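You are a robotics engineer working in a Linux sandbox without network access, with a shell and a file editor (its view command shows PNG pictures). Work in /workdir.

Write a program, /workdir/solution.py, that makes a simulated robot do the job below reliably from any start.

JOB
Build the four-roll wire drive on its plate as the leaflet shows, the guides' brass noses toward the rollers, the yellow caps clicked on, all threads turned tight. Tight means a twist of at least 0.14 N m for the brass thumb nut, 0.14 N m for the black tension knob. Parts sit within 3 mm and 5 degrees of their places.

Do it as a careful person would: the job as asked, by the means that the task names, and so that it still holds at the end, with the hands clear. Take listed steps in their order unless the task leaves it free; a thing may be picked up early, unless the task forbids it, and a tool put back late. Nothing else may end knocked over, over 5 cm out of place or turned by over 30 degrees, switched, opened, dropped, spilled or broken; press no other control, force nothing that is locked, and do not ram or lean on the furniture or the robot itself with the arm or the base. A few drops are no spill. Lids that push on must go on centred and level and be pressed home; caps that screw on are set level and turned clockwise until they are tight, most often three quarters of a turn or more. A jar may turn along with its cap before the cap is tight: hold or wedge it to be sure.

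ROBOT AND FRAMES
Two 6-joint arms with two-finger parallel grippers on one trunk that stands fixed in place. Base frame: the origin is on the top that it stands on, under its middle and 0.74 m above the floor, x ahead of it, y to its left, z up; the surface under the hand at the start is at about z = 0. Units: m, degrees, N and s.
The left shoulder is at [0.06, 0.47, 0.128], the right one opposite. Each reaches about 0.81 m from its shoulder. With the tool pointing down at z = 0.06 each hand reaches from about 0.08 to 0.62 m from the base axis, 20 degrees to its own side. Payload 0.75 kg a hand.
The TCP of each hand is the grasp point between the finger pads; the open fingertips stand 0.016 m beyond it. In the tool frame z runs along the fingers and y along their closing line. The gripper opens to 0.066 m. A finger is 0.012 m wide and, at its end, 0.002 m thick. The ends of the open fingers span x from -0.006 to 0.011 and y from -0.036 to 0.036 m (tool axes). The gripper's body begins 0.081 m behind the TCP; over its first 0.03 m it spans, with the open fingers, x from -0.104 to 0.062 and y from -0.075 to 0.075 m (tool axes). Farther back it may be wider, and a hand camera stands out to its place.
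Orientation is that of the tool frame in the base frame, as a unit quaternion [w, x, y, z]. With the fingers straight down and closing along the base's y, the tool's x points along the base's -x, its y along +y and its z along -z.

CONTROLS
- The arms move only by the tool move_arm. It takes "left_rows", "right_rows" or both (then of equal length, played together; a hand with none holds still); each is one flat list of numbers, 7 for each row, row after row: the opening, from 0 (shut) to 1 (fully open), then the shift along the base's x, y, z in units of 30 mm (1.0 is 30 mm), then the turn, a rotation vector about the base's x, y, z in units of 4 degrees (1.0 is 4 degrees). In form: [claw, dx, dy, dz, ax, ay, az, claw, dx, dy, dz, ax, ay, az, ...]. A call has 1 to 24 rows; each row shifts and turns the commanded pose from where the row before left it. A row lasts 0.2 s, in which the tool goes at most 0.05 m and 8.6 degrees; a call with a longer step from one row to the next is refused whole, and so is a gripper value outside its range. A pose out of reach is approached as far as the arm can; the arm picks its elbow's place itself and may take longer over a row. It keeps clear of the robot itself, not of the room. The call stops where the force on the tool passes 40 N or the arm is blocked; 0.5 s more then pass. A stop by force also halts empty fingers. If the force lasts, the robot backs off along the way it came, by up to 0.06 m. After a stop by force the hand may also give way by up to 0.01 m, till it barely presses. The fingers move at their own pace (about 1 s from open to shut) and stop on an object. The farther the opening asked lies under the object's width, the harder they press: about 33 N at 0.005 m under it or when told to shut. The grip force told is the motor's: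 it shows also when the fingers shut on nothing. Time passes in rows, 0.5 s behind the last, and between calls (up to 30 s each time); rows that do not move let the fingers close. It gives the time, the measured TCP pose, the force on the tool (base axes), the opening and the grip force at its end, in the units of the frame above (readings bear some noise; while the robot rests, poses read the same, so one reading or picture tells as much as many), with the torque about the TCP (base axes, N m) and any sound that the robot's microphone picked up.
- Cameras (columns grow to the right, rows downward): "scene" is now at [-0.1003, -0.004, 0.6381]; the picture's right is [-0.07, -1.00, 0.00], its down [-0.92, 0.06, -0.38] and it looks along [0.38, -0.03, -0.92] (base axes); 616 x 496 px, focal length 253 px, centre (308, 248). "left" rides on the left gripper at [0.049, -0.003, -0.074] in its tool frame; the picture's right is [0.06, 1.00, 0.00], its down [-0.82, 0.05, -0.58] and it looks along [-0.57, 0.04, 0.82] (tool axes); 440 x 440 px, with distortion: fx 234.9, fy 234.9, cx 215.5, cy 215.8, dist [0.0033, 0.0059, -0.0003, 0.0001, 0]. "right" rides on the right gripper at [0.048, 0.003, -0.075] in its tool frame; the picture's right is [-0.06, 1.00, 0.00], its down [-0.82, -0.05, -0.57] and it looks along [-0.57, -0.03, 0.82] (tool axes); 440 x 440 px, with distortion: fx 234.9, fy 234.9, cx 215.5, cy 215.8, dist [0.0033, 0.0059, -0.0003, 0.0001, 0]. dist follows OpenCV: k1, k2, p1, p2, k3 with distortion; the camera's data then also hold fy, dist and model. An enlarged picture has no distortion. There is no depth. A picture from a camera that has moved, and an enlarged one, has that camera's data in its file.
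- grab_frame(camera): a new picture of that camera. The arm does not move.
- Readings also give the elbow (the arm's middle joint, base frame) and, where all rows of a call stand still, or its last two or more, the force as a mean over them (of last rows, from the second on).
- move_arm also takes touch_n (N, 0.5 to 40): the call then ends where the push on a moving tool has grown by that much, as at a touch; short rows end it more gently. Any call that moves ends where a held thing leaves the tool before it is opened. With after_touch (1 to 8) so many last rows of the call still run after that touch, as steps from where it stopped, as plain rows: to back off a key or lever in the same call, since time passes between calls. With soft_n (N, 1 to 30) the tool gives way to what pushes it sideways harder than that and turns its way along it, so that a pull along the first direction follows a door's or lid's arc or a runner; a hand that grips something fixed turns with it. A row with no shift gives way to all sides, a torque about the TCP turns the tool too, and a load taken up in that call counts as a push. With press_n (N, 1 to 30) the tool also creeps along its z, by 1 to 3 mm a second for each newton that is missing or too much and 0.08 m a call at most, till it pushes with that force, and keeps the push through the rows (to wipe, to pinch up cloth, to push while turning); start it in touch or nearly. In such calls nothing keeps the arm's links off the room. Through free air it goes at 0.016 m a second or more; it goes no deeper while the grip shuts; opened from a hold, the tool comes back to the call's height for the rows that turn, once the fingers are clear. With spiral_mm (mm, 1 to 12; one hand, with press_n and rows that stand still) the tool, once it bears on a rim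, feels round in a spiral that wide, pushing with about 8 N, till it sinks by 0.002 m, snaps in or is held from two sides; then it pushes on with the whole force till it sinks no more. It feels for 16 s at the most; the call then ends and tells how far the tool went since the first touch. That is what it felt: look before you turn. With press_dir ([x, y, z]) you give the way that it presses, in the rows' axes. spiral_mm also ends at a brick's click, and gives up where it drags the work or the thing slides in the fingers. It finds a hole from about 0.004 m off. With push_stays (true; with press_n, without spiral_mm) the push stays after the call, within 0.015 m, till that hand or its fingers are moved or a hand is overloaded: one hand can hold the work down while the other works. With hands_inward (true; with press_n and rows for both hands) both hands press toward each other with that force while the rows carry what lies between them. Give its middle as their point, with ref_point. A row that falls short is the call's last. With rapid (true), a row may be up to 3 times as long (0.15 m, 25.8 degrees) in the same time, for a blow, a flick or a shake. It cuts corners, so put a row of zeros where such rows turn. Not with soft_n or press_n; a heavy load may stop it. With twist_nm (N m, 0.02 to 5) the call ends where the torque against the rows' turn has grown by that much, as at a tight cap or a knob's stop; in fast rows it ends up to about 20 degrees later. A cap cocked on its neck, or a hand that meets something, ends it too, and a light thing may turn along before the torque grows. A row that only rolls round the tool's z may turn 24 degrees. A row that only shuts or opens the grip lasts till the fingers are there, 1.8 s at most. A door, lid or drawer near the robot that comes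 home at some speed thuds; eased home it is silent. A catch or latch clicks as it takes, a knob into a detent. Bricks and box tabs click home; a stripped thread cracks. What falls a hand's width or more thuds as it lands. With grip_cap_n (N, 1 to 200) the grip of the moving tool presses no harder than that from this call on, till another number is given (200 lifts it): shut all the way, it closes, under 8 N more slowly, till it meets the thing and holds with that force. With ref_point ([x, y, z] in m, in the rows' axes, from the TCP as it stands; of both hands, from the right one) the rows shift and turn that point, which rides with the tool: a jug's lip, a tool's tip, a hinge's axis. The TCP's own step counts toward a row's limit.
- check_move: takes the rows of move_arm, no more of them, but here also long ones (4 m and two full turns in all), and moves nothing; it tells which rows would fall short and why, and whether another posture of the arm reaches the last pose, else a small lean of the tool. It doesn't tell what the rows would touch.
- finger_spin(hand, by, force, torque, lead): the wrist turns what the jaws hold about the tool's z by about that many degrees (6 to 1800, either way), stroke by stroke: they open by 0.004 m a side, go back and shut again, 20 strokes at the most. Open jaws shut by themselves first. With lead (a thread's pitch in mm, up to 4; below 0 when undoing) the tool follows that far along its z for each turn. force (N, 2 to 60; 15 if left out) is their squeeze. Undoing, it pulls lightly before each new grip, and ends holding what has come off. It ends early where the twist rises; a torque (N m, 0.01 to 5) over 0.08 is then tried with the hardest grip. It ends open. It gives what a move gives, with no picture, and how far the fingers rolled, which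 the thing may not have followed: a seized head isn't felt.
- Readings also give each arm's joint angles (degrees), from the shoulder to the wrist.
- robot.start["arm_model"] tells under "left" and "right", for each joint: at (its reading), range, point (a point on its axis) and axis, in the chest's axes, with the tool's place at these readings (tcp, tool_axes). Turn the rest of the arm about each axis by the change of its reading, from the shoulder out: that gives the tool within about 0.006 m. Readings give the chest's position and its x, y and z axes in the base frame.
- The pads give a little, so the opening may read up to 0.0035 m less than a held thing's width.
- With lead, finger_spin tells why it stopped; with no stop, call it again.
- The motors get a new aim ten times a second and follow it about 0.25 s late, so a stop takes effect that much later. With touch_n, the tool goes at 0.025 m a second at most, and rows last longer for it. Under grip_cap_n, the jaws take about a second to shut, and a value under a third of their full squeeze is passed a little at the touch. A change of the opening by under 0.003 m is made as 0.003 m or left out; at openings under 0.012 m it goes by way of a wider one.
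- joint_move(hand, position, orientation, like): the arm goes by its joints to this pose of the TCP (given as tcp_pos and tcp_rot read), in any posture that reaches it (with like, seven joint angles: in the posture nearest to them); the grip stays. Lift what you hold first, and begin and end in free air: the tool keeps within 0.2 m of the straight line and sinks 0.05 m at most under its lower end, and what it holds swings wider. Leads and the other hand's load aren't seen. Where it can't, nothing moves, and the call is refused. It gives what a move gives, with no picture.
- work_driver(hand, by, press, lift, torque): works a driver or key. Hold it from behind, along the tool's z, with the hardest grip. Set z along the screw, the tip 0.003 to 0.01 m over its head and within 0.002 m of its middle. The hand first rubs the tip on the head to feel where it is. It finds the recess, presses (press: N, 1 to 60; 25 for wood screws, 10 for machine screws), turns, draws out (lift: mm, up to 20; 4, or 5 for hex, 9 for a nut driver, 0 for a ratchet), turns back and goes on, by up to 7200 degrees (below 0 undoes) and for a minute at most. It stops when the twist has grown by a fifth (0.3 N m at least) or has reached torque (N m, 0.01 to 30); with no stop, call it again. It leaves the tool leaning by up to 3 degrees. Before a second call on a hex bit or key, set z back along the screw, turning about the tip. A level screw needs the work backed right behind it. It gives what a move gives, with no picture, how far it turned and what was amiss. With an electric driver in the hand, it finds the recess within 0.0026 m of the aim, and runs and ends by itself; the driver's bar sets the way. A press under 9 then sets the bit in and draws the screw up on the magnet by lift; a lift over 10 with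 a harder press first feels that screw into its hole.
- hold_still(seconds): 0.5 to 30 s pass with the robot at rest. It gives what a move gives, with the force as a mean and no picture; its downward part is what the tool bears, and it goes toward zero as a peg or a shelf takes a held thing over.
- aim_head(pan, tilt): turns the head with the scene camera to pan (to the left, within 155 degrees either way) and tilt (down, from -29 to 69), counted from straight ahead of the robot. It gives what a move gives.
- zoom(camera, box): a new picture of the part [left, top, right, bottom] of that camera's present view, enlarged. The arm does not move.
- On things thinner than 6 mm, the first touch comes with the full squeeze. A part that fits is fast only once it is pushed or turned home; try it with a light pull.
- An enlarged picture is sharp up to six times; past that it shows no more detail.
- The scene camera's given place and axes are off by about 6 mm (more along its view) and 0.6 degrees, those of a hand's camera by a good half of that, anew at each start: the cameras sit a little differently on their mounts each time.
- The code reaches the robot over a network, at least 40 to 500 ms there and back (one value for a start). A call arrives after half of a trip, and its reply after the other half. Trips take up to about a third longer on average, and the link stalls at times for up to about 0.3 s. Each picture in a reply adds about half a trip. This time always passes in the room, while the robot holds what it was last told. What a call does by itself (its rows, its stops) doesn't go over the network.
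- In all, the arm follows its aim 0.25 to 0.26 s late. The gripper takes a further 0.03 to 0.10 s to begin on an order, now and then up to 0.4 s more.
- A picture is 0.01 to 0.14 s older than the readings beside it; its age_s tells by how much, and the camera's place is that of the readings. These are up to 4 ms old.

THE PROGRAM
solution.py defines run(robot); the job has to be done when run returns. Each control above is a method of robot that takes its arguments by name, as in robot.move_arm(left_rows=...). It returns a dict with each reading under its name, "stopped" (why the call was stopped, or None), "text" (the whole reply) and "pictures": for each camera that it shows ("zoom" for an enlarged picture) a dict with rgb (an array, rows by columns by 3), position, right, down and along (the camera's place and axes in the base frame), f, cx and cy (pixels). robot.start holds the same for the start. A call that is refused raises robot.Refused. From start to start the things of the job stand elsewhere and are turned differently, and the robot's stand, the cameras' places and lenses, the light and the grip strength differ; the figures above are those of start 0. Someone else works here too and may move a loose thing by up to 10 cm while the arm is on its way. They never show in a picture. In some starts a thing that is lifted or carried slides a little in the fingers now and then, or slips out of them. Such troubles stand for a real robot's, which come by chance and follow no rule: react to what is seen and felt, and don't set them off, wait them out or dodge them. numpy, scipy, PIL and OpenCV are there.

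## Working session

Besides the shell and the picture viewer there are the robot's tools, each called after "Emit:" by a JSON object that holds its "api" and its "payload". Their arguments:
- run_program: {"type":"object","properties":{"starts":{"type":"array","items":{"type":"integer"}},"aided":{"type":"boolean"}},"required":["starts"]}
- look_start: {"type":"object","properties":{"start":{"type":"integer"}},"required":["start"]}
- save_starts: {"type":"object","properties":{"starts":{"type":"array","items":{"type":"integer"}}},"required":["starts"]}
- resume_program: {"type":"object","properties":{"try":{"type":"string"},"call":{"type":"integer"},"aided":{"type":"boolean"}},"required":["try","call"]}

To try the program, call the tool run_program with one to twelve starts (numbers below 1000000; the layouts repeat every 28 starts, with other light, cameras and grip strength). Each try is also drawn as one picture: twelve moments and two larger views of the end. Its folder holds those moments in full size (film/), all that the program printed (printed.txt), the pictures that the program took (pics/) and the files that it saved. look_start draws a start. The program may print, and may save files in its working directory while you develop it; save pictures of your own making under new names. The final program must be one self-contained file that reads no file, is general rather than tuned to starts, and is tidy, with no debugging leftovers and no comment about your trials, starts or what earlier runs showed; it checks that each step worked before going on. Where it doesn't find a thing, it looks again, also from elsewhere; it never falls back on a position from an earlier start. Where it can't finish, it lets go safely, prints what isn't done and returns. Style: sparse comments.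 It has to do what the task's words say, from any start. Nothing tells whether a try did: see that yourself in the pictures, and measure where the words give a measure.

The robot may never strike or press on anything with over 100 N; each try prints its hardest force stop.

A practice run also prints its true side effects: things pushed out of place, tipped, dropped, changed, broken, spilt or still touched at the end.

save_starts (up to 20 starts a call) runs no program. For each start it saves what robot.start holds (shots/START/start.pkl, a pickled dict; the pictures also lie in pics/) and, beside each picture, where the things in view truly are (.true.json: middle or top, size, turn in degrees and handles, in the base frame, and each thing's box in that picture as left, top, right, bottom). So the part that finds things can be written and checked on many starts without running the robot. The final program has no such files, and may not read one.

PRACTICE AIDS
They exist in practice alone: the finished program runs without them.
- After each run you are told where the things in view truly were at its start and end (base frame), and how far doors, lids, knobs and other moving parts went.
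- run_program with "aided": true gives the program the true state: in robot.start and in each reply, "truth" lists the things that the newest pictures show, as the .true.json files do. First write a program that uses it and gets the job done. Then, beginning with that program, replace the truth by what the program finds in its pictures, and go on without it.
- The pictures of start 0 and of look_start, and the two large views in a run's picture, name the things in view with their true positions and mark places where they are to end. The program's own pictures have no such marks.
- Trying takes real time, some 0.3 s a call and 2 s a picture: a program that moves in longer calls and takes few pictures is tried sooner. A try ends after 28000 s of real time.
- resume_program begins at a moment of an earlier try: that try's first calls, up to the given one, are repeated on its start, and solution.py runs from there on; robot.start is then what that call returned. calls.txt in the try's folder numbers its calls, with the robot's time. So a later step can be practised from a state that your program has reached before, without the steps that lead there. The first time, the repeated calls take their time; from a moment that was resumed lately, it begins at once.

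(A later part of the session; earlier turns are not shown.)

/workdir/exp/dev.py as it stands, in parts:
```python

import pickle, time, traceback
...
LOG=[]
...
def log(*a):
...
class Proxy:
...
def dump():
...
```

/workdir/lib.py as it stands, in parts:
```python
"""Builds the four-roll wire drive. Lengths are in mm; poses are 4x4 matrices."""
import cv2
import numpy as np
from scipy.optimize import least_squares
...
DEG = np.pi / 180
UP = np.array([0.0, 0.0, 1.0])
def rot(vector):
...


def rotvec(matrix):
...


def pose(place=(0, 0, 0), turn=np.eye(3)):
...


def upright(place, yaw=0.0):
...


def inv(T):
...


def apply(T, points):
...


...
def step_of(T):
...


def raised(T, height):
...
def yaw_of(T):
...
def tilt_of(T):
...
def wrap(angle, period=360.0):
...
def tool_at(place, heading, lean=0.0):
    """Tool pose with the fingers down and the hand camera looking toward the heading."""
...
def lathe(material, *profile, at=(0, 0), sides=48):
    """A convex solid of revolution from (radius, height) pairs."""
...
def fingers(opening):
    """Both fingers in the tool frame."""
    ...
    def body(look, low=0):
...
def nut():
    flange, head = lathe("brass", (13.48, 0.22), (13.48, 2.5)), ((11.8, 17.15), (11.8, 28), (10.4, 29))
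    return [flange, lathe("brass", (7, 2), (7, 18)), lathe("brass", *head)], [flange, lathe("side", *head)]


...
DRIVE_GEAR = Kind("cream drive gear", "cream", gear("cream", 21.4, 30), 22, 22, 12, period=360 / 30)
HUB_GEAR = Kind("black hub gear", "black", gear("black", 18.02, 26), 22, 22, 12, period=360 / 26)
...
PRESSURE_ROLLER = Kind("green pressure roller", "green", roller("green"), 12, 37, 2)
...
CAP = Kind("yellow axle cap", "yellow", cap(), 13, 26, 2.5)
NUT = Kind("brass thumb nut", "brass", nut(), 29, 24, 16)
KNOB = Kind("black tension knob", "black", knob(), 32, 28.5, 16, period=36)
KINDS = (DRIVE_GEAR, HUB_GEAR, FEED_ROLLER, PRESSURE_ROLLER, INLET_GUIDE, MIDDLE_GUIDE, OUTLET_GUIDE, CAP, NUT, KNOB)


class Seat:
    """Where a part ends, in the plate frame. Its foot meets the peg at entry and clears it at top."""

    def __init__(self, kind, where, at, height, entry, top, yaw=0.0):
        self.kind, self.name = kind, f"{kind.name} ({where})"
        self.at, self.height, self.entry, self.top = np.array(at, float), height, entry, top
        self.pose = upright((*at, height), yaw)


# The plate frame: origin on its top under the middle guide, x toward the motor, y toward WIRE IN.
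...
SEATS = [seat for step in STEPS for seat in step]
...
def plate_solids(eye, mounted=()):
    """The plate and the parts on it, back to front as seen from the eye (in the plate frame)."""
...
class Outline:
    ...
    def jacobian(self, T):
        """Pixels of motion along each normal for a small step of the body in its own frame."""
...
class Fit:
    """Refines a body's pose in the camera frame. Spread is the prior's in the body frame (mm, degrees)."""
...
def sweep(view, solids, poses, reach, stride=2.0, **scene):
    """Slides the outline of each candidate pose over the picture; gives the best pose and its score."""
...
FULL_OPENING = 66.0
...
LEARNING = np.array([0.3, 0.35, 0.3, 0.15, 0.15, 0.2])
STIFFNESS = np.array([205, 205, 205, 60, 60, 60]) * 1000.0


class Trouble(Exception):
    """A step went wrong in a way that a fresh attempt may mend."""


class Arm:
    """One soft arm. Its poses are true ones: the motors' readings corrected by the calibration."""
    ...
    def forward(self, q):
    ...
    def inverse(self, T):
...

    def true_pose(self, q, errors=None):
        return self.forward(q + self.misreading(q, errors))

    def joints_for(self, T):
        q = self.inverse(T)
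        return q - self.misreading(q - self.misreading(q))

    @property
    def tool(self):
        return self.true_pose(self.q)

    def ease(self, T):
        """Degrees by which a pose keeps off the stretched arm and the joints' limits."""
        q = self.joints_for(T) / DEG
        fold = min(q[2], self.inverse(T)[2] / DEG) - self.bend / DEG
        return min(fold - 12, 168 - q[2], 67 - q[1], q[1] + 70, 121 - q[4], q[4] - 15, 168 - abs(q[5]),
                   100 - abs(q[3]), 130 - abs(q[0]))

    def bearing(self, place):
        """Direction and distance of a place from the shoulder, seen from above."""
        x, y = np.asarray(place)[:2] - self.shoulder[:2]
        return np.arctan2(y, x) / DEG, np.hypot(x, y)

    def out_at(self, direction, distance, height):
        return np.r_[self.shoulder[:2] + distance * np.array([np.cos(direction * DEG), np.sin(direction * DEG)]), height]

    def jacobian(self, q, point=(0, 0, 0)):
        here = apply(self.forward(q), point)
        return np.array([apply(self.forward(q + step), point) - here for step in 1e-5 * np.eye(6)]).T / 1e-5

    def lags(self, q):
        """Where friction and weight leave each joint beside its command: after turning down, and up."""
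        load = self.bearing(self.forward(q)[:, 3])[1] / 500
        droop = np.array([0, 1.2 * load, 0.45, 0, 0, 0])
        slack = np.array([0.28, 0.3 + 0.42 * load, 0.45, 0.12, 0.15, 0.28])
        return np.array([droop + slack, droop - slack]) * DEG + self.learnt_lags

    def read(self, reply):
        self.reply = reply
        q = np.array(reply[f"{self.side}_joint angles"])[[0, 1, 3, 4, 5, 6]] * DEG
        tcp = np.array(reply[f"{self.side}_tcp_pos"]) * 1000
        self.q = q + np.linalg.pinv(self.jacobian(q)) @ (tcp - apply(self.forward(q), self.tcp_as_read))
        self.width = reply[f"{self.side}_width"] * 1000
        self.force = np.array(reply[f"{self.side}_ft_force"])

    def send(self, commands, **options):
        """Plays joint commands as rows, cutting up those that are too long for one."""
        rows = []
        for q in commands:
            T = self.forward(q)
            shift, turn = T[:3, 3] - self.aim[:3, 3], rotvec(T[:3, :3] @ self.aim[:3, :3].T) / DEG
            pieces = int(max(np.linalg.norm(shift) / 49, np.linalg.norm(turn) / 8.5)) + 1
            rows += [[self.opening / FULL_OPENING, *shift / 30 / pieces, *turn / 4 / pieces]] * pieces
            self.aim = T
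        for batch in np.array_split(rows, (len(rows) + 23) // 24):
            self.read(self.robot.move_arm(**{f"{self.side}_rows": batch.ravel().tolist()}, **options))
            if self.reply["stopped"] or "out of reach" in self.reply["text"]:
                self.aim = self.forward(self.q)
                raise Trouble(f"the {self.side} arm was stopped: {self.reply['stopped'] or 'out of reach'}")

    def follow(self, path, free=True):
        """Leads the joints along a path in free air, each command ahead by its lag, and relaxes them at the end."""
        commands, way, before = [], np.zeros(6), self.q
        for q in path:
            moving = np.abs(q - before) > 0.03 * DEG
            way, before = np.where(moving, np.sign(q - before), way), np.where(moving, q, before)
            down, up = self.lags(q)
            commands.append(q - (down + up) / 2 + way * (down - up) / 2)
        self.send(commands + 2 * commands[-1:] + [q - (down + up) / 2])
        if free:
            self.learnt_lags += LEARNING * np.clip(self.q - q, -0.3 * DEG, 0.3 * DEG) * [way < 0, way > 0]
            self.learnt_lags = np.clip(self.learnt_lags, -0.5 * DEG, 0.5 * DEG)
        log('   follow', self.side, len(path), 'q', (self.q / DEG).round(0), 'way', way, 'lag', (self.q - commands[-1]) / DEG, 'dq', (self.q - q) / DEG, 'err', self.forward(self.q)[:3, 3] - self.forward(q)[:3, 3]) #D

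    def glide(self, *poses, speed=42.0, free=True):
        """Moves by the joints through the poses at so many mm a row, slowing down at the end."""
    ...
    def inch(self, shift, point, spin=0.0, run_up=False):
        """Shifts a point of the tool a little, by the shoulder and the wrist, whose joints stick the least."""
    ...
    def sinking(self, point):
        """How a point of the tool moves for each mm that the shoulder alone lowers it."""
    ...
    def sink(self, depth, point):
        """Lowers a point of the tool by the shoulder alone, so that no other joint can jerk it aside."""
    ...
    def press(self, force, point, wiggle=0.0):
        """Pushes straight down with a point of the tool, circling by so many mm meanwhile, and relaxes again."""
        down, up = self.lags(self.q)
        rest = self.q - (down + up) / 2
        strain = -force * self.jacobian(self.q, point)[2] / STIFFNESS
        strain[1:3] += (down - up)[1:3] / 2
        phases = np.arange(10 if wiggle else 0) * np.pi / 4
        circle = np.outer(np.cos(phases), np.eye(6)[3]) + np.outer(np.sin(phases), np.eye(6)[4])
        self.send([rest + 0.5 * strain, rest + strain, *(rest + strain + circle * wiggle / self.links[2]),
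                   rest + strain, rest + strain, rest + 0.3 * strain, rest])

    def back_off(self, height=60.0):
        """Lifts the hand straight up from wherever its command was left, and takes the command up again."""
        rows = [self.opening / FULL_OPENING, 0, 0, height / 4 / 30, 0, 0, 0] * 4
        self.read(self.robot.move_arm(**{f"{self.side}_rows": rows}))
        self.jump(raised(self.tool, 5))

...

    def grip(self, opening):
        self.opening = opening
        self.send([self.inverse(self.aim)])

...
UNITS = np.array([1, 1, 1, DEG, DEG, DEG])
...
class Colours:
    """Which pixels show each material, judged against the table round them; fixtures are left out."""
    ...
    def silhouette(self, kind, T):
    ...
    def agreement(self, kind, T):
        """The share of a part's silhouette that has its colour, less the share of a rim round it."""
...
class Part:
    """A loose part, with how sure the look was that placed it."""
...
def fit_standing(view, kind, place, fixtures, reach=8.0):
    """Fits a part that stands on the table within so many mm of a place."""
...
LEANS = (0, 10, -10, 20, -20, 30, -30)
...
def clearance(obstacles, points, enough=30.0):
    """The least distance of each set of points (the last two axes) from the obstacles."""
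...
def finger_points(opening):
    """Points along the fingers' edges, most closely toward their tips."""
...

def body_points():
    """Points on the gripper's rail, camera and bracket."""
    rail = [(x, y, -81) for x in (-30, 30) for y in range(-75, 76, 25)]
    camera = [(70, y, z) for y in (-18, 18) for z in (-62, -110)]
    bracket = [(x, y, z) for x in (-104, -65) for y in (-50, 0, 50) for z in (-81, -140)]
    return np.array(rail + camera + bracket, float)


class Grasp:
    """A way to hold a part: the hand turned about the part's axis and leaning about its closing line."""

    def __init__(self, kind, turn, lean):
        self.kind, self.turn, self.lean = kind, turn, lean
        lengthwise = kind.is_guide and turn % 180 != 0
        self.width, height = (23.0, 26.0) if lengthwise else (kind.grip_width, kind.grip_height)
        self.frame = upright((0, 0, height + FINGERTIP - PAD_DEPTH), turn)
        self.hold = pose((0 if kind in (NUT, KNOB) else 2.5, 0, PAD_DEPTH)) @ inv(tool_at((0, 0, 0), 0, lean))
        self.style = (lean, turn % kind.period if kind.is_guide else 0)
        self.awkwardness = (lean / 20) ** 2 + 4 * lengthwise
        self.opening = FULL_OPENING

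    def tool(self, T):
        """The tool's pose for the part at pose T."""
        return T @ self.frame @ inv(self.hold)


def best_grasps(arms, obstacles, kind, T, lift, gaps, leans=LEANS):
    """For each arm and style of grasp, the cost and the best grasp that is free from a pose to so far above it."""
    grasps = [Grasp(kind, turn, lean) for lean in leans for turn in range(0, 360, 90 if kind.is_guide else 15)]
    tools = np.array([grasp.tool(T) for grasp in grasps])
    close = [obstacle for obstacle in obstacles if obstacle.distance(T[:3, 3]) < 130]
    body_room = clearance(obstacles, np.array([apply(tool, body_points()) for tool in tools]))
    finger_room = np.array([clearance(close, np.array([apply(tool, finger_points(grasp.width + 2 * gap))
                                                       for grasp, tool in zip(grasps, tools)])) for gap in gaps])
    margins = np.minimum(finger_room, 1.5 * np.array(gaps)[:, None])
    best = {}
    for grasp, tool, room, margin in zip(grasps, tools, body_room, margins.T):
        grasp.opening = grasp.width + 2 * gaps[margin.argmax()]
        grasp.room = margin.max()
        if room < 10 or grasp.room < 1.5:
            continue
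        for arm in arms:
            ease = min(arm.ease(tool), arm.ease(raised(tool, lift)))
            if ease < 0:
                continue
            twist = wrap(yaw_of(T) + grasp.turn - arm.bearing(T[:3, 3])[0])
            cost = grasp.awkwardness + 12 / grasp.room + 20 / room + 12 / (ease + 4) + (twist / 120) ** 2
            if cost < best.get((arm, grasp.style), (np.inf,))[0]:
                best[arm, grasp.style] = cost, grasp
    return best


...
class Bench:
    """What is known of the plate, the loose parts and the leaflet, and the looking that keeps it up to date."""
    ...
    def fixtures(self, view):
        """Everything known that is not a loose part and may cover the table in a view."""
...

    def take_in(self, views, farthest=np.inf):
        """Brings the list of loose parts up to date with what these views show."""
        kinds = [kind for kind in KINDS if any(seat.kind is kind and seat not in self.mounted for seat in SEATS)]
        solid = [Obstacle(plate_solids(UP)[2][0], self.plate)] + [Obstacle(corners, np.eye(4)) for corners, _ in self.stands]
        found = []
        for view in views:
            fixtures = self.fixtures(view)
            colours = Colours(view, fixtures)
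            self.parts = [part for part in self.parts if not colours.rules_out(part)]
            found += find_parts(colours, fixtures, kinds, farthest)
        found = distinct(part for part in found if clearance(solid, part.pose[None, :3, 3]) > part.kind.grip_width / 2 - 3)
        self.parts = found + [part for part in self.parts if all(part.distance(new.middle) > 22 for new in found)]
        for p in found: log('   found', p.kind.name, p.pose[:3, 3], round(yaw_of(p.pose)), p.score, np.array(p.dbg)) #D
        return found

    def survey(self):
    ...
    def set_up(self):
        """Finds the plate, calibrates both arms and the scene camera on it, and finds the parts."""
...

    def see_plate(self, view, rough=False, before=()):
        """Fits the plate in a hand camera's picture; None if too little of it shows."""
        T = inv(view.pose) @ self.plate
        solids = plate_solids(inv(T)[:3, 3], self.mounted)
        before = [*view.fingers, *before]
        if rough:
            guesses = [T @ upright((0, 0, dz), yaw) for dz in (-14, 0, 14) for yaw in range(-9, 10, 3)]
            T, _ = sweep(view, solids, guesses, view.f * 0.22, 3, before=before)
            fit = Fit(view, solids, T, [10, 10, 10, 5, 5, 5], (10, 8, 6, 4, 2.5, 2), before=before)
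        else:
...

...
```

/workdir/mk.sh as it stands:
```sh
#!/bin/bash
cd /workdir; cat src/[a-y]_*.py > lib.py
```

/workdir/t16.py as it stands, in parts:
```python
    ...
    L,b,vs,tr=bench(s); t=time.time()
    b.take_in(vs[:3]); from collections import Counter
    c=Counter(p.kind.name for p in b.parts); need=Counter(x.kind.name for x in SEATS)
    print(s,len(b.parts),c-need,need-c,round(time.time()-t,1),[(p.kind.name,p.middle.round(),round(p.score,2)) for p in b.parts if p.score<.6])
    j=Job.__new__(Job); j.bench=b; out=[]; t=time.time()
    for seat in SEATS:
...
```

```bash
cd /workdir && python - <<'E'
def sub(f,a,b):
    s=open(f).read(); assert s.count(a)==1,(f,a,s.count(a)); open(f,'w').write(s.replace(a,b))
sub('src/b_shapes.py','''    return [flange, lathe("brass", (7, 2), (7, 18)), lathe("brass", *head)], [flange, lathe("side", *head)]''',
'''    return ([flange, lathe("brass", (7, 2), (7, 18)), lathe("brass", *head)],
            [flange, lathe("face", (13.2, 3.05)), lathe("side", *head)])''')
sub('src/b_shapes.py','''CAP, NUT, KNOB)


class Seat''','''CAP, NUT, KNOB)
THREADED = (NUT, KNOB)


class Seat''')
f='src/d_arm.py'
sub(f,'''STIFFNESS = np.array([205, 205, 205, 60, 60, 60]) * 1000.0
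''','''STIFFNESS = np.array([205, 205, 205, 60, 60, 60]) * 1000.0

# Points on the gripper in the tool frame: the box that the robot keeps off the arm's stand; its rail, camera and bracket.
HAND_BOX = np.array([(x, y, z) for x in (-38, 0, 38) for y in range(-76, 77, 38) for z in (-45, -180)], float)
HAND = np.array([(x, y, -81) for x in (-30, 30) for y in range(-75, 76, 25)]
                + [(70, y, z) for y in (-18, 18) for z in (-62, -110)]
                + [(x, y, z) for x in (-104, -65) for y in (-50, 0, 50) for z in (-81, -140)], float)
''')
sub(f,'''        """Degrees by which a pose keeps off the stretched arm and the joints' limits."""
        q = self.joints_for(T) / DEG
        fold = min(q[2], self.inverse(T)[2] / DEG) - self.bend / DEG
        return min(fold - 12, 168 - q[2], 67 - q[1], q[1] + 70, 121 - q[4], q[4] - 15, 168 - abs(q[5]),
                   100 - abs(q[3]), 130 - abs(q[0]))
''','''        """Roughly the degrees by which a pose keeps off the stretched arm, the joints' limits and the robot's body."""
        q = self.joints_for(T) / DEG
        fold = min(q[2], self.inverse(T)[2] / DEG) - self.bend / DEG
        as_read = self.forward(q * DEG)
        off_stand = np.hypot(*(apply(as_read, HAND_BOX) - self.shoulder)[:, :2].T).min() - 110
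        off_pole = np.hypot(*apply(as_read, HAND)[:, :2].T).min() - 55
        return min(fold - 12, 168 - q[2], 67 - q[1], q[1] + 70, 121 - q[4], q[4] - 15, 168 - abs(q[5]),
                   100 - abs(q[3]), 130 - abs(q[0]), off_stand / 2, off_pole / 2)
''')
sub(f,'''    def read(self, reply):''','''    def resting(self, q):
        """The command under which the joints stay at q without strain."""
        return q - self.lags(q).mean(0)

    def read(self, reply):''')
sub(f,'''        self.force = np.array(reply[f"{self.side}_ft_force"])
''','''        self.twist = reply[f"{self.side}_moment"][2]
        self.force = np.array(reply[f"{self.side}_ft_force"]) #D
''')
sub(f,'''    def send(self, commands, **options):
''','''    def play(self, steps, **options):
        """Plays steps (shift and turn) as rows; gives the reason if the arm did not get through them."""
        rows = np.c_[np.full(len(steps), self.opening / FULL_OPENING), np.array(steps) / np.repeat([30, 4 * DEG], 3)]
        for batch in np.array_split(rows, (len(rows) + 23) // 24):
            self.read(self.robot.move_arm(**{f"{self.side}_rows": batch.ravel().tolist()}, **options))
            if self.reply["stopped"] or "out of reach" in self.reply["text"]:
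                self.aim = self.forward(self.resting(self.q))
                return self.reply["stopped"] or "out of reach"
        return None

    def send(self, commands):
''')
s=open(f).read()
a=s.index("        rows = []\n        for q in commands:"); b=s.index("    def follow(")
s=s[:a]+'''        steps = []
        for q in commands:
            T = self.forward(q)
            shift, turn = T[:3, 3] - self.aim[:3, 3], rotvec(T[:3, :3] @ self.aim[:3, :3].T)
            pieces = int(max(np.linalg.norm(shift) / 49, np.linalg.norm(turn) / (8.5 * DEG))) + 1
            steps += [np.r_[shift, turn] / pieces] * pieces
            self.aim = T
        reason = self.play(steps)
        if reason:
            raise Trouble(f"the {self.side} arm did not get there: {reason}")

'''+s[b:]
a=s.index("    def back_off("); b=s.index("    def grip(")
s=s[:a]+'''    @property
    def roll(self):
        """The wrist's roll in degrees, growing clockwise."""
        return self.hand * self.inverse(self.aim)[5] / DEG

    def roll_to(self, roll, **options):
        """Rolls the wrist alone; gives the reason if it stopped short."""
        by = roll - self.roll
        count = int(abs(by) / 20) + 1
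        self.aim = self.aim @ upright((0, 0, 0), by)
        return self.play([np.r_[0, 0, 0, self.aim[:3, 2] * by * DEG / count]] * count, **options)

    def aloft(self, T, height):
        """A pose raised to at least this height, leaning where the arm would fall short."""
        T = raised(T, max(0.0, height - T[2, 3]))
        sideways = rot(UP * self.bearing(T[:3, 3])[0] * DEG)[:, 1]
        leaning = [pose(T[:3, 3], rot(-sideways * lean * DEG) @ T[:3, :3]) for lean in (0, 3, -3, 6, -6, 10, -10, 15, 20)]
        return max(leaning, key=lambda T: min(self.ease(T), 4))

    def back_off(self, height):
        """Lifts the hand from wherever its command was left, and takes the command up again."""
        turn = rotvec(self.aloft(raised(self.tool, height), 0)[:3, :3] @ self.tool[:3, :3].T)
        self.play([np.r_[UP * height, turn] / 6] * 6)
        self.jump(self.aloft(raised(self.tool, 10), 0))

    def jump(self, T):
        """Goes by the joints to a pose in free air, which also makes the command known exactly."""
        q = self.joints_for(T)
        aim = self.forward(q)
        x, y, z, w = Rotation.from_matrix(aim[:3, :3]).as_quat()
        self.read(self.robot.joint_move(hand=self.side, position=(aim[:3, 3] / 1000).tolist(), orientation=[w, x, y, z],
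                                        like=np.insert(q / DEG, 2, 0).tolist()))
        self.aim = aim

'''+s[b:]
s=s.replace("[q - (down + up) / 2])\n        if free","[self.resting(q)])\n        if free").replace("rest = self.q - (down + up) / 2","rest = self.resting(self.q)")
open(f,'w').write(s)

f='src/e_grasp.py'
s=open(f).read()
a=s.index("def body_points"); b=s.index("class Grasp")
s=s[:a]+s[b:]
s=s.replace("body_points()","HAND").replace("kind in (NUT, KNOB)","kind in THREADED")
open(f,'w').write(s)

f='src/f_bench.py'
sub(f,'''        self.parts = found + [part''','''        found = [new for new in found if new.score > 0.55 or all(part.distance(new.middle) > 22 for part in self.parts)]
        self.parts = found + [part''')
E
cat > src/g_job.py <<'E'
# ---------------------------------------------------------------- the job

CARRY_HEIGHT = 150.0
HOVER = 42.0
PICK_GAPS, RELEASE_GAPS = (8, 5, 3), (4.5, 2.5)
ATTEMPTS = 9
STROKE_END = 160.0
TIGHT = 0.14


class Load:
    """A part in the fingers, with its hold as the hand camera last saw it."""

    def __init__(self, arm, grasp):
        self.arm, self.grasp, self.kind, self.hold = arm, grasp, grasp.kind, grasp.hold
        self.solids = [(apply(inv(grasp.frame), corners), material) for corners, material in self.kind.fine]
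        self.phase, self.support = 0.0, None
        self.is_fast = False
        self.misses = 0

    @property
    def is_held(self):
        return self.arm.opening == 0 and -3.5 < self.arm.width - self.grasp.width < 1.5

    @property
    def in_camera(self):
        return inv(self.arm.mount) @ self.hold @ upright((0, 0, 0), self.phase)

    @property
    def foot(self):
        """The part's pose in the tool frame."""
        return self.hold @ inv(self.grasp.frame)

    @property
    def is_askew(self):
        slide = step_of(inv(self.grasp.hold) @ self.hold)
        return np.linalg.norm(slide[:3]) > 7 or abs(slide[4]) > (5 if self.kind in THREADED else 13) * DEG

    def look(self):
        view = self.arm.look()
        view.fingers.append((self.solids, self.in_camera))
        return view

    def measure(self):
        """Looks at how the part lies in the fingers; tells whether that has changed."""
        arm = self.arm
        if not self.is_held:
            raise Trouble(f"the {self.kind.name} is not in the fingers")
        middle = self.in_camera[:3, 3]
        view = arm.look(220 + middle[:2] / middle[2] * 235, 180)
        scene = {"before" if self.kind in (DRIVE_GEAR, HUB_GEAR) else "behind": view.fingers}
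        as_before = Fit(view, self.solids, self.in_camera, [0.005] * 6, (2,), **scene).support if self.support else 0.0
        log('hold kept', as_before, self.support) #D
        if as_before > 0.85 * (self.support or 1):
            return False
        toothed = self.kind.period and not self.kind.is_guide
        phases = np.linspace(-0.5, 0.5, 7)[1:] * self.kind.period if toothed else [0]
        fits = []
        for pitch in (0, -6, 6, -13, 13, -22, 22):
            tipped = inv(arm.mount) @ self.hold @ pose(turn=rot([0, pitch * DEG, 0]))
            guesses = [pose(tipped[:3, 3] * farther) @ tipped @ upright((0, 0, 0), phase)
                       for phase in phases for farther in (-0.04, 0, 0.04)]
            T, _ = sweep(view, self.solids, guesses, 30, 2, **scene)
            fits.append(Fit(view, self.solids, T, [3, 3, 3, 0.5, 2, 3], (6, 4, 3, 2, 2), **scene))
            if fits[-1].support > 0.9 * (self.support or 0.65):
                break
        fit = max(fits, key=lambda fit: fit.support)
        seen = arm.mount @ fit.T
        log('hold', len(fits), fit.support, fit.count, step_of(inv(self.grasp.hold) @ seen) / UNITS, 'width', arm.width) #D
        if fit.support < as_before + 0.12:
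            return False
        self.support = fit.support
        self.phase = 0.0 if self.kind.is_guide else yaw_of(inv(self.grasp.hold) @ seen)
        self.hold = seen @ upright((0, 0, 0), -self.phase)
        return True


class Job:
    def __init__(self, robot):
        self.robot, self.bench = robot, Bench(robot)
        self.arm, self.load = self.bench.arms[0], None
        self.tried = Counter()

    # ---- moving about

    def travel(self, arm, goal):
        """Takes a hand up, across and down to a pose, with the other hand out of its way."""
        if arm is not self.arm and np.linalg.norm((self.arm.tool - self.arm.park)[:3, 3]) > 30:
            self.travel(self.arm, self.arm.park)
        self.arm = arm
        if np.hypot(*(arm.tool - goal)[:2, 3]) < 15 and np.linalg.norm(step_of(inv(goal) @ arm.tool)[3:]) < 15 * DEG:
            return arm.glide(goal)
        start, end = arm.aloft(arm.tool, CARRY_HEIGHT), arm.aloft(goal, CARRY_HEIGHT)
        obstacles, hand = self.bench.obstacles(), np.r_[HAND, finger_points(FULL_OPENING)[::9] + 15 * UP]
        routes = []
        for limit in (800, 500, 440, 380, 320):
            route = [self.between(arm, start, end, share, limit) for share in (0.15, 0.5, 0.85)]
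            knots = [arm.joints_for(T) for T in (start, *route, end)]
            passing = [arm.true_pose(a + (b - a) * share) for a, b in zip(knots, knots[1:]) for share in (0.3, 0.65, 1)]
            room = clearance(obstacles, np.array([apply(T, hand) for T in passing]), 15.0).min()
            routes.append((room + 3 * min(3, *map(arm.ease, passing)), route))
        log('travel', arm.side, [round(r[0], 1) for r in routes]) #D
        best = max(merit for merit, _ in routes)
        arm.glide(start, *next(route for merit, route in routes if merit > best - 1), end, goal)

    @staticmethod
    def between(arm, start, end, share, limit):
        a, b = arm.joints_for(start), arm.joints_for(end)
        T = arm.true_pose(a + (b - a) * share)
        direction, distance = arm.bearing(T[:3, 3])
        return pose(arm.out_at(direction, np.clip(distance, 225, limit), max(T[2, 3], CARRY_HEIGHT)), T[:3, :3])

    def let_go(self):
        arm, opening, self.load = self.arm, self.load.grasp.opening, None
        arm.grip(opening)
        arm.glide(arm.aloft(raised(arm.tool, 30), 0), speed=12)

    # ---- planning

    def picks(self, part):
        return best_grasps(self.bench.arms, self.bench.obstacles(part), part.kind, part.pose, HOVER, PICK_GAPS)

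    def mounts(self, seat):
        bench = self.bench
        return best_grasps(bench.arms, bench.obstacles(), seat.kind, bench.plate @ seat.pose, seat.top - seat.height + 10,
                           RELEASE_GAPS, (0,) if seat.kind in THREADED else LEANS)

    def relays(self, seat):
        """For each arm and style of grasp, the best way to set a part down so that it can be taken anew for its seat."""
        mounts, best = self.mounts(seat), {}
        for spot in self.bench.free_spots():
            for yaw in (0, 120, 240) if seat.kind.is_guide else (0,):
                there = self.picks(Part(seat.kind, upright(spot, yaw)))
                onward = min((cost + mounts[key][0] for key, (cost, _) in there.items() if key in mounts), default=50)
                for key, (cost, grasp) in there.items():
                    if cost + onward < best.get(key, (np.inf,))[0]:
                        best[key] = cost + onward, grasp, upright(spot, yaw)
        return best

    def plan(self, seat):
        """The arm, the part and the grasp to begin with; None if no known part can be taken."""
        def detour(arm, tool):
            off = step_of(inv(raised(tool, HOVER)) @ arm.tool)
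            return min(1.0, np.linalg.norm(off[:3]) / 50 + np.linalg.norm(off[3:]))

        picks = [(cost + self.tried[key] + detour(key[0], grasp.tool(part.pose)), key, part, grasp)
                 for part in self.bench.parts if part.kind is seat.kind for key, (cost, grasp) in self.picks(part).items()]
        for ways_on in (self.mounts, self.relays) if picks else ():
            onward = ways_on(seat)
            plans = [(cost + onward[key][0] - 2 * part.score, key[0], part, grasp)
                     for cost, key, part, grasp in picks if key in onward]
            if plans:
                return min(plans, key=lambda plan: plan[0])[1:]
        return None

    # ---- fetching

    def search(self, seat):
        """Looks ever more thoroughly for a part for the seat, and gives the plan for it."""
        bench = self.bench
        self.travel(self.arm, self.arm.park)
        bench.survey()
        stations = [(arm, (x, -arm.hand * y, 190)) for y in (60, 260, 480) for x in (380, 200) for arm in bench.arms]
        for arm, place in stations:
            plan = self.plan(seat)
            if plan:
                return plan
            station = arm.aloft(tool_at(place, arm.bearing(place)[0], -15), 0)
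            if arm.ease(station) > 0 and clearance(bench.obstacles(), apply(station, HAND)) > 20:
                self.travel(arm, station)
                bench.take_in([arm.look()], 400)
        raise Trouble(f"no {seat.kind.name} was found within reach")

    def fetch(self, seat):
        bench = self.bench
        for looks in range(8):
            arm, part, grasp = self.plan(seat) or self.search(seat)
            log('plan', seat.name, arm.side, part.pose[:3, 3], 'pick', grasp.turn, grasp.lean, grasp.room, grasp.opening) #D
            hover = raised(grasp.tool(part.pose), HOVER)
            off = step_of(inv(hover) @ arm.tool)
            if looks and np.linalg.norm(off[:3]) < 20 and np.linalg.norm(off[3:]) < 20 * DEG:
                break
            arm.opening = FULL_OPENING
            self.tried[arm, grasp.style] += 1
            self.travel(arm, hover)
            self.tried[arm, grasp.style] -= 1
            bench.take_in([arm.look()], 230)
        else:
            raise Trouble(f"the hand did not get over the {seat.kind.name}")
        self.tried[arm, grasp.style] += 0.5
        arm.opening = grasp.opening
        arm.glide(hover, raised(hover, 4 - HOVER), speed=14)
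        view = arm.look()
        fit = fit_standing(view, part.kind, part.pose[:3, 3], bench.fixtures(view), 5)
        log('at part', fit.support, fit.count, (view.pose @ fit.T)[:3, 3]) #D
        if fit.support < 0.35:
            raise Trouble(f"the {seat.kind.name} is not between the fingers")
        bench.parts.remove(part)
        self.close_on(grasp, view.pose @ fit.T)
        arm.glide(hover, speed=20)
        self.load.measure()

    def close_on(self, grasp, T):
        """Centres the open fingers on the part at pose T and shuts them."""
        arm, pads = self.arm, grasp.hold[:3, 3]
        for _ in range(4):
            miss = apply(T, grasp.frame[:3, 3]) - apply(arm.tool, pads)
            log('  centre', miss) #D
            if np.abs(miss).max() < 1.0:
                break
            arm.inch(miss, pads)
        arm.grip(0)
        self.load = Load(arm, grasp)
        log('gripped', arm.width, arm.reply[arm.side + '_grip_force']) #D
        if not self.load.is_held:
            raise Trouble(f"the fingers missed the {grasp.kind.name}")

    def set_down(self, seat):
        """Stands the load on a free spot of the table, to be taken anew."""
        arm, load, bench = self.arm, self.load, self.bench
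        for _ in range(3):
            relay = self.relays(seat).get((arm, load.grasp.style))
            if not relay:
                raise Trouble(f"there is no room to set the {load.kind.name} down")
            _, load.grasp, T = relay
            log('RELAY', arm.side, T[:3, 3], load.grasp.turn, load.grasp.lean) #D
            self.travel(arm, arm.aloft(raised(T, HOVER) @ inv(load.foot), 0))
            bench.take_in([load.look()], 230)
            if all(part.distance(T[:3, 3]) > 50 for part in bench.parts):
                break
        load.measure()
        arm.glide(raised(T, 5) @ inv(load.foot), speed=14)
        arm.sink((arm.tool @ load.foot)[2, 3] + 4, load.foot[:3, 3])
        bench.parts.append(Part(load.kind, upright((*(arm.tool @ load.foot)[:2, 3], 0), yaw_of(T))))
        self.let_go()

    # ---- mounting

    def locate(self):
        """The plate's pose as the hand that holds the load sees it."""
        view = self.load.look()
        fit = self.bench.see_plate(view)
        return view.pose @ fit.T if fit else self.bench.plate

    def foot_height(self, plate):
        return (inv(plate) @ self.arm.tool @ self.load.foot)[2, 3]

    def hover_over(self, seat):
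        """Brings the load over its peg, at the place from where the shoulder alone can lower it."""
        arm, load = self.arm, self.load
        for _ in range(3):
            entry = raised(self.bench.plate @ seat.pose, seat.entry - seat.height)
            tool = load.grasp.tool(entry) if seat.kind in THREADED else entry @ inv(load.foot)
            tool = pose(entry[:3, 3] - (tool @ load.foot)[:3, 3]) @ tool
            if load.is_askew or arm.ease(tool) < -2:
                load.misses += 2
                raise Trouble(f"the {seat.kind.name} has slid in the fingers")
            q = arm.joints_for(tool)
            q[1] += (seat.top - seat.entry + 10) / arm.jacobian(q, load.foot[:3, 3])[2, 1]
            self.travel(arm, arm.true_pose(q))
            before = load.hold
            if not load.measure() or tilt_of(inv(before) @ load.hold) < 2:
                return

    def line_up(self, seat):
        """Inches the load until it would sink right onto its peg; gives the plate's pose as last seen."""
        arm, load = self.arm, self.load
        point = load.foot[:3, 3]
        for attempt in range(11):
            plate = self.locate()
            foot = arm.tool @ load.foot
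            miss = apply(plate, (*seat.aim, seat.entry)) - foot[:3, 3]
            spare = -miss[2] - (seat.top - seat.entry)
            miss += miss[2] * arm.sinking(point)
            spin = wrap(yaw_of(plate @ seat.pose) - yaw_of(foot)) * seat.kind.is_guide
            log('  align', miss[:2], spare, spin) #D
            if np.hypot(*miss[:2]) < 0.5 + 0.01 * attempt ** 2 and spare < 9 and abs(spin) < 1.2:
                return plate
            arm.inch(miss + (0 if 2 < spare < 8 else spare - 5) * arm.sinking(point), point, spin, True)
        raise Trouble(f"the {seat.name} could not be lined up")

    def enter(self, seat):
        """Starts the load on its peg."""
        arm, load = self.arm, self.load
        self.hover_over(seat)
        plate = self.line_up(seat)
        point = load.foot[:3, 3]
        arm.sink(self.foot_height(plate) - seat.entry + 6, point)
        log('PUSH', seat.name, self.where(seat, plate), arm.force) #D
        for wiggle in (2, 4):
            if self.foot_height(plate) > seat.entry - 2.5:
                arm.press(2.5, point, wiggle)
                log('WIGGLE', wiggle, self.where(seat, plate), arm.force) #D
        load.measure()
        plate = self.locate()
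        foot = inv(plate) @ arm.tool @ load.foot
        log('ENTERED', seat.entry, self.where(seat, plate), arm.force) #D
        if foot[2, 3] > seat.entry - 1.5 or np.hypot(*foot[:2, 3] - seat.at) > 2.5 or tilt_of(foot) > 8:
            raise Trouble(f"the {seat.name} did not go onto its peg")
        return plate

    def push_home(self, seat, plate):
        arm, load = self.arm, self.load
        point = load.foot[:3, 3]
        if seat.kind is not CAP:
            arm.glide(plate @ seat.pose @ inv(load.foot), speed=6, free=False)
        for force, wiggle in ((25, 0), (25, 2), (32, 0)) if seat.kind is CAP else ((3, 0), (4, 2), (7, 4)):
            arm.press(force, point, wiggle)
            load.is_fast = load.is_fast or seat.kind is CAP and "snap" in arm.reply["text"]
            load.measure()
            plate = self.locate()
            log('PRESSED', force, seat.height, self.where(seat, plate), arm.force) #D
            if load.is_fast or self.foot_height(plate) < seat.height + (0.5 if seat.kind is CAP else 1.5):
                return
        raise Trouble(f"the {seat.name} did not go home")

    def catch_thread(self, seat):
        """Gives the first turn under a light push, and tries it with a light pull."""
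        arm, load = self.arm, self.load
        point = load.foot[:3, 3]
        arm.send([arm.inverse(raised(arm.aim, -4))])
        arm.roll_to(STROKE_END)
        low = arm.tool[2, 3]
        arm.sink(-6, point)
        log('PULL', arm.tool[2, 3] - low, arm.force) #D
        if arm.tool[2, 3] > low + 3.5:
            raise Trouble(f"the {seat.name} did not catch its thread")
        load.is_fast = True
        arm.send([arm.resting(arm.q)])

    def regrip(self, roll):
        """Opens the fingers, rolls the wrist back and takes the load again, a little lower."""
        arm = self.arm
        arm.grip(self.load.grasp.opening)
        drop = (arm.roll - roll) / 360
        stopped = arm.roll_to(roll)
        arm.send([arm.inverse(raised(arm.aim, -drop))])
        arm.grip(0)
        if stopped or not self.load.is_held:
            raise Trouble(f"the fingers lost the {self.load.kind.name}")

    def tighten(self, seat):
        """Runs a thread down stroke by stroke, then turns it in small steps until the twist is there."""
        arm = self.arm
        for _ in range(10):
            self.regrip(-STROKE_END)
            stopped = arm.roll_to(STROKE_END, twist_nm=0.1)
            log('STROKE', arm.roll, arm.twist, self.where(seat, self.bench.plate), arm.force, arm.width) #D
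            if stopped:
                break
        self.regrip(-60)
        twists = []
        for step in range(1, 31):
            arm.roll_to(-60 + 3 * step)
            twists.append(arm.twist)
            if len(twists) > 2 and np.mean(twists[-3:]) > TIGHT + 0.36:
                break
        log('TWISTS', twists, self.where(seat, self.bench.plate), arm.force, arm.width) #D

    def inspect(self, seat):
        """How far the part on a seat stands above its place; None if it is not there."""
        arm, bench = self.arm, self.bench
        view = arm.look()
        fit = bench.see_plate(view, seats=[seat])
        plate = fit.T if fit else inv(view.pose) @ bench.plate
        guesses = [plate @ raised(seat.pose, height) for height in np.arange(0, seat.entry - seat.height + 2, 1.5)]
        T, _ = sweep(view, seat.kind.plain, guesses, 2, 1, before=view.fingers)
        fit = Fit(view, seat.kind.plain, T, [0.1, 0.1, 3, 0.1, 0.1, 1], (3, 2), before=view.fingers, spacing=2.0,
                  prior=plate @ raised(seat.pose, (inv(plate) @ T)[2, 3] - seat.height))
        colours = Colours(view, view.fingers)
        shown = colours.masks[seat.kind.material][colours.silhouette(seat.kind, fit.T) & colours.open]
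        height = (inv(plate) @ fit.T)[2, 3] - seat.height
        log('INSPECT', seat.name, height, fit.support, fit.count, shown.mean(), colours.agreement(seat.kind, fit.T)) #D
        return height if fit.support > 0.25 and shown.sum() > 0.4 * shown.size else None

    def take_on_peg(self, seat):
        """Looks at a seat again; takes hold of the part there unless it sits. Gives its height as inspect does."""
        (arm, _), (_, grasp) = min(self.mounts(seat).items(), key=lambda item: item[1][0])
        tool = grasp.tool(self.bench.plate @ seat.pose)
        arm.opening = grasp.opening
        self.travel(arm, arm.aloft(raised(tool, seat.entry - seat.height + 25), 0))
        height = self.inspect(seat)
        if height is not None:
            arm.glide(raised(tool, height + 2), speed=10)
            self.close_on(grasp, raised(self.bench.plate @ seat.pose, height))
            self.load.is_fast = seat.kind in THREADED
        return height

    def install(self, seat, begun):
        """Gets the part for a seat into its place, from wherever an earlier attempt has left it."""
        if begun and not self.load and self.take_on_peg(seat) is not None:
            plate = self.locate()
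        else:
            for _ in range(4):
                if not self.load:
                    self.fetch(seat)
                mount = self.mounts(seat).get((self.arm, self.load.grasp.style))
                if mount and not self.load.is_askew and self.load.misses < 2:
                    break
                self.set_down(seat)
            else:
                raise Trouble(f"no grasp suits the {seat.name}")
            self.load.grasp = mount[1]
            self.begun = True
            plate = self.enter(seat)
            if seat.kind in THREADED:
                self.catch_thread(seat)
        if seat.kind in THREADED:
            self.tighten(seat)
        else:
            self.push_home(seat, plate)
        self.let_go()
        height = self.inspect(seat)
        if height is None or height > 2.2:
            raise Trouble(f"the {seat.name} does not sit in its place")

    def recover(self):
        """Gets the hand clear after a trouble, keeping hold of a loose part."""
        arm, load = self.arm, self.load
        if load and load.is_held and not load.is_fast:
            load.misses += 1
        elif load:
            self.load = None
            arm.grip(min(FULL_OPENING, max(load.grasp.opening, arm.width + 8)))
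        arm.back_off(np.clip(CARRY_HEIGHT - arm.tool[2, 3], 10, 50))

    def build(self):
        self.bench.set_up()
        for seat in SEATS:
            self.tried.clear()
            self.begun = False
            for attempt in range(ATTEMPTS):
                try:
                    if attempt:
                        self.recover()
                    self.install(seat, self.begun)
                    break
                except (Trouble, self.robot.Refused) as trouble:
                    log('TROUBLE', seat.name, trouble) #D
                    if attempt == ATTEMPTS - 1:
                        raise
            self.bench.mounted.append(seat)
            log('MOUNTED', seat.name) #D
        self.travel(self.arm, self.arm.park)

    def where(self, seat, plate): #D
        return step_of(inv(plate @ upright((*seat.at, 0), yaw_of(seat.pose))) @ self.arm.tool @ self.load.foot) / UNITS #D


E
python - <<'E'
def sub(f,a,b):
    s=open(f).read(); assert s.count(a)==1,(f,a,s.count(a)); open(f,'w').write(s.replace(a,b))
import os; os.chdir('/workdir')
sub('src/a_geo.py','import cv2\n','from collections import Counter\n\nimport cv2\n')
f='src/f_bench.py'
sub(f,'''    def see_plate(self, view, rough=False, before=()):''','''    def see_plate(self, view, rough=False, seats=()):''')
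sub(f,'''        solids = plate_solids(inv(T)[:3, 3], self.mounted)
        before = [*view.fingers, *before]
''','''        solids, before = plate_solids(inv(T)[:3, 3], [*self.mounted, *seats]), view.fingers
''')
sub(f,'''    def take_in(self''','''    def free_spots(self):
        """Roomy places on the table, those between the two arms first."""
        grid = np.array([(x, y, 0) for x in range(90, 480, 15) for y in range(-330, 331, 15)], float)
        room = clearance(self.obstacles(), grid[:, None], 60.0)
        farther = np.max([np.hypot(*(grid - arm.shoulder)[:, :2].T) for arm in self.arms], axis=0)
        spots = []
        for k in np.argsort(farther - 3 * room):
            if len(spots) < 12 and room[k] > 36 and all(np.linalg.norm(grid[k] - spot) > 50 for spot in spots):
                spots.append(grid[k])
        return spots

    def take_in(self''')
sub('src/b_shapes.py','''        self.pose = upright((*at, height), yaw)
''','''        self.pose = upright((*at, height), yaw)
        self.aim = self.at + (0.3 if kind is PRESSURE_ROLLER else 0, 0)
''')
E
cat > exp/full.py <<'E'
def run(robot):
    robot=Proxy(robot)
    try:
        Job(robot).build(); log('DONE')
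    except Exception: log(traceback.format_exc())
    finally: dump()
E
./mk.sh; cat lib.py exp/dev.py exp/full.py > solution.py; python -c "import solution"; rm -f dev.txt; python -m pyflakes solution.py 2>/dev/null | head; cat t16.py
```

```text
from t13 import *
import time
lib.log=lambda *a:None
for s in range(2,14):
    L,b,vs,tr=bench(s); t=time.time()
    b.take_in(vs[:3]); from collections import Counter
    c=Counter(p.kind.name for p in b.parts); need=Counter(x.kind.name for x in SEATS)
    print(s,len(b.parts),c-need,need-c,round(time.time()-t,1),[(p.kind.name,p.middle.round(),round(p.score,2)) for p in b.parts if p.score<.6])
    j=Job.__new__(Job); j.bench=b; out=[]; t=time.time()
    for seat in SEATS:
        try:
            arm,part,g,m=j.plan(seat); out.append(f'{arm.side[0]}{g.lean}/{g.room:.0f}/{m.room:.1f}')
        except ValueError as e:
            if 'empty' not in str(e): raise
            out.append('RELAY'); part=([p for p in b.parts if p.kind is seat.kind]+[None])[0]
        if part: b.parts.remove(part)
        b.mounted.append(seat)
    print('   ',b.plate[:2,3].round(),' '.join(out),round(time.time()-t,1))
```

```bash
cd /workdir && cat > t16.py <<'E'
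from t13 import *
import time,sys
from multiprocessing import Pool
lib.log=lambda *a:None
def one(s):
    L,b,vs,tr=bench(s); t=time.time()
    b.take_in(vs[:3]); from collections import Counter
    c=Counter(p.kind.name for p in b.parts); need=Counter(x.kind.name for x in SEATS)
    j=Job.__new__(Job); j.bench=b; j.tried=Counter(); out=[]; t=time.time()
    for seat in SEATS:
        pl=j.plan(seat)
        if pl:
            arm,part,g=pl; m=j.mounts(seat).get((arm,g.style))
            out.append(f'{arm.side[0]}{g.lean}/{arm.ease(g.tool(part.pose)):.0f}'+('' if m else ' RELAY%s'%j.relays(seat)[arm,g.style][2][:2,3]))
        else:
            part=([p for p in b.parts if p.kind is seat.kind]+[None])[0]; out.append(f'NONE({seat.name} {part.middle.round()})')
        if part: b.parts.remove(part)
        b.mounted.append(seat)
    return f"{s} {c-need} {need-c} {b.plate[:2,3].round()} {' '.join(out)} {time.time()-t:.0f}s"
with Pool(4) as p:
    for r in p.map(one,range(2,14)): print(r.replace('Counter() ',''))
E
nproc; OMP_NUM_THREADS=1 python t16.py
```

```text
2
2 [217.  20.] r-10/6 l0/44 l0/40 l0/19 r10/1 r0/35 l-10/6 r0/29 r0/45 l0/26 l0/38 NONE(orange outlet guide (right) [200. 461.  16.]) r0/35 r0/41 r0/39 r0/26 l0/27 r-10/1 RELAY[ 240. -165.] 27s
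3 [274.  22.] l0/26 l0/39 l0/30 l0/18 r0/25 r0/5 r-10/6 r10/27 r0/28 l0/31 l0/25 l0/25 l0/27 r0/40 r0/43 r0/35 l0/23 r0/37 23s
4 [317. -32.] l0/44 r0/23 l10/23 l0/35 l-20/17 r0/34 r0/23 r0/32 r0/18 l0/37 l0/23 l30/0 r0/32 r0/31 r0/35 r0/26 l0/41 r0/38 23s
5 [271.  19.] l0/19 l0/43 l0/41 l0/37 l0/45 r0/34 r10/16 r10/27 r10/23 l0/12 l-20/3 l10/31 r0/35 r0/36 r0/41 r0/33 l0/37 r-10/4 RELAY[ 120. -180.] 31s
6 [314. -28.] r0/27 l0/35 l10/35 l0/33 l10/20 r0/25 r0/6 r0/41 r0/41 l0/35 l0/34 l20/19 r0/36 r0/36 r0/30 r0/7 l0/20 r0/43 23s
7 [315. 119.] l0/34 l0/41 l0/35 l0/31 l-10/26 l0/31 l10/20 l30/16 r20/28 l0/27 l0/17 l0/21 l0/10 l-10/14 l0/43 r0/30 RELAY[210. -45.] l0/33 r0/43 RELAY[210. -45.] 37s
8 [313.  72.] l0/22 l0/31 l0/33 l0/38 l0/35 r20/23 r0/11 l0/17 r10/32 l0/41 l0/35 l-10/5 r0/31 RELAY[180.   0.] r0/11 r0/44 RELAY[180.   0.] r0/32 l0/33 r0/25 39s
9 [318.  67.] l0/14 l0/45 l0/36 l0/24 l0/12 r20/22 r0/41 l30/10 r10/18 l0/17 l-10/4 r0/23 l-10/34 r0/38 r0/32 RELAY[180.   0.] r0/12 l0/38 r0/37 29s
10 [269.  22.] l0/24 l0/39 l0/33 l0/28 r0/8 r0/36 r0/26 r10/26 r0/37 l0/41 l-10/2 l0/34 r0/33 r0/35 r0/38 r0/14 l0/41 r0/40 22s
11 [266. -80.] r0/15 l0/33 r10/19 l0/42 l20/28 r0/31 r0/35 r10/19 r-10/40 l10/22 l0/31 r0/12 r0/39 r0/26 r0/36 r0/30 l0/43 r0/34 20s
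12 [267. -81.] r0/19 l0/44 r0/17 l0/44 l20/22 r0/32 r0/41 r0/16 r0/10 l10/27 l0/25 r10/14 r0/42 r0/22 r0/35 r-30/1 RELAY[  90. -135.] r0/42 l-10/9 RELAY[150.  90.] 28s
13 [318.  19.] l-10/5 l0/45 l0/41 l0/35 l10/34 r10/26 r0/25 l0/16 r0/35 l0/40 l0/7 l10/25 r10/20 r0/38 l0/25 r0/34 l0/43 r0/45 17s
```

```bash
cd /workdir && cat > ed.py <<'E'
import os; os.chdir('/workdir')
def sub(f,a,b):
    f='src/'+[n for n in os.listdir('src') if f in n][0]
    s=open(f).read(); assert s.count(a)==1,(f,a,s.count(a)); open(f,'w').write(s.replace(a,b))
def between(f,a,b,new):
    f='src/'+[n for n in os.listdir('src') if f in n][0]
    s=open(f).read(); assert s.count(a)==1,(f,a,s.count(a)); i=s.index(a); j=s.index(b,i) if b else len(s); open(f,'w').write(s[:i]+new+s[j:])
E
python - <<'E'
from ed import *
sub('grasp','''    """A way to hold a part: the hand turned about the part's axis and leaning about its closing line."""

    def __init__(self, kind, turn, lean):
        self.kind, self.turn, self.lean = kind, turn, lean
''','''    """A way to hold a part: the hand turned about the part's axis and leaning about its closing line.

    With a skew the hand comes down askew to a guide, which the fingers turn straight as they shut.
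    """

    def __init__(self, kind, turn, lean, skew=0):
        self.kind, self.turn, self.lean, self.skew = kind, turn, lean, skew
''')
sub('grasp','4 * lengthwise\n','4 * lengthwise + abs(skew) / 4\n')
sub('grasp','return T @ self.frame @ inv(self.hold)','return T @ upright((0, 0, 0), self.skew) @ self.frame @ inv(self.hold)')
sub('grasp','def best_grasps(arms, obstacles, kind, T, lift, gaps, leans=LEANS):','def best_grasps(arms, obstacles, kind, T, lift, gaps, leans=LEANS, skews=(0,)):')
sub('grasp','''    grasps = [Grasp(kind, turn, lean) for lean in leans for turn in range(0, 360, 90 if kind.is_guide else 15)]
''','''    turns = [(turn, skew) for turn in range(0, 360, 90 if kind.is_guide else 15) for skew in skews
             if not skew or kind.is_guide and turn % 180 == 0]
    grasps = [Grasp(kind, turn, lean, skew) for lean in leans for turn, skew in turns]
''')
sub('grasp','finger_points(grasp.width + 2 * gap))','finger_points(grasp.span + 2 * gap))')
sub('grasp','grasp.opening = grasp.width + 2','grasp.opening = grasp.span + 2')
sub('grasp','''        self.frame = upright(''','''        self.span = self.width + 0.4 * abs(skew)
        self.frame = upright(''')
sub('job','''        return best_grasps(self.bench.arms, self.bench.obstacles(part), part.kind, part.pose, HOVER, PICK_GAPS)''',
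'''        bench = self.bench
        return best_grasps(bench.arms, bench.obstacles(part), part.kind, part.pose, HOVER, PICK_GAPS, skews=(0, 25, -25))''')
E
./mk.sh; cat lib.py exp/dev.py exp/full.py > solution.py; sed -i 's/range(2,14)/map(int,sys.argv[1:])/' t16.py; OMP_NUM_THREADS=1 python t16.py 2 4
cat > rep.py <<'E'
import sys,glob,re
for d in sorted(glob.glob(f'/workdir/runs/{int(sys.argv[1]):03d}_start*')):
    if len(sys.argv)>3 and d.split('start')[-1] not in sys.argv[3:]: continue
    pat=sys.argv[2] if len(sys.argv)>2 and sys.argv[2] else 'TROUBLE|Error|DONE|RELAY|heard: (?!snap)|Trouble:'
    L=open(d+'/dev.txt').read().split('\n')
    print('==',d.split('/')[-1],sum('MOUNTED' in l for l in L),'mounted')
    for l in L:
        if re.search(pat,l): print(re.sub(' +',' ',l).replace('; the commanded pose is now the measured one','').replace('[ ','[')[:230])
E
```

```text
2 [217.  20.] r-10/6 l0/44 l0/40 l0/19 r10/1 r0/35 l-10/6 r0/29 r0/45 l0/26 l0/38 l-20/7 r0/35 r0/41 r0/39 r0/26 l0/27 r-10/1 RELAY[ 240. -165.] 15s
4 [317. -32.] l0/44 r0/23 l10/23 l0/35 l-20/17 r0/34 r0/23 r0/32 r0/18 l0/37 l0/23 l30/0 r0/32 r0/31 r0/35 r0/26 l0/41 r0/38 12s
```

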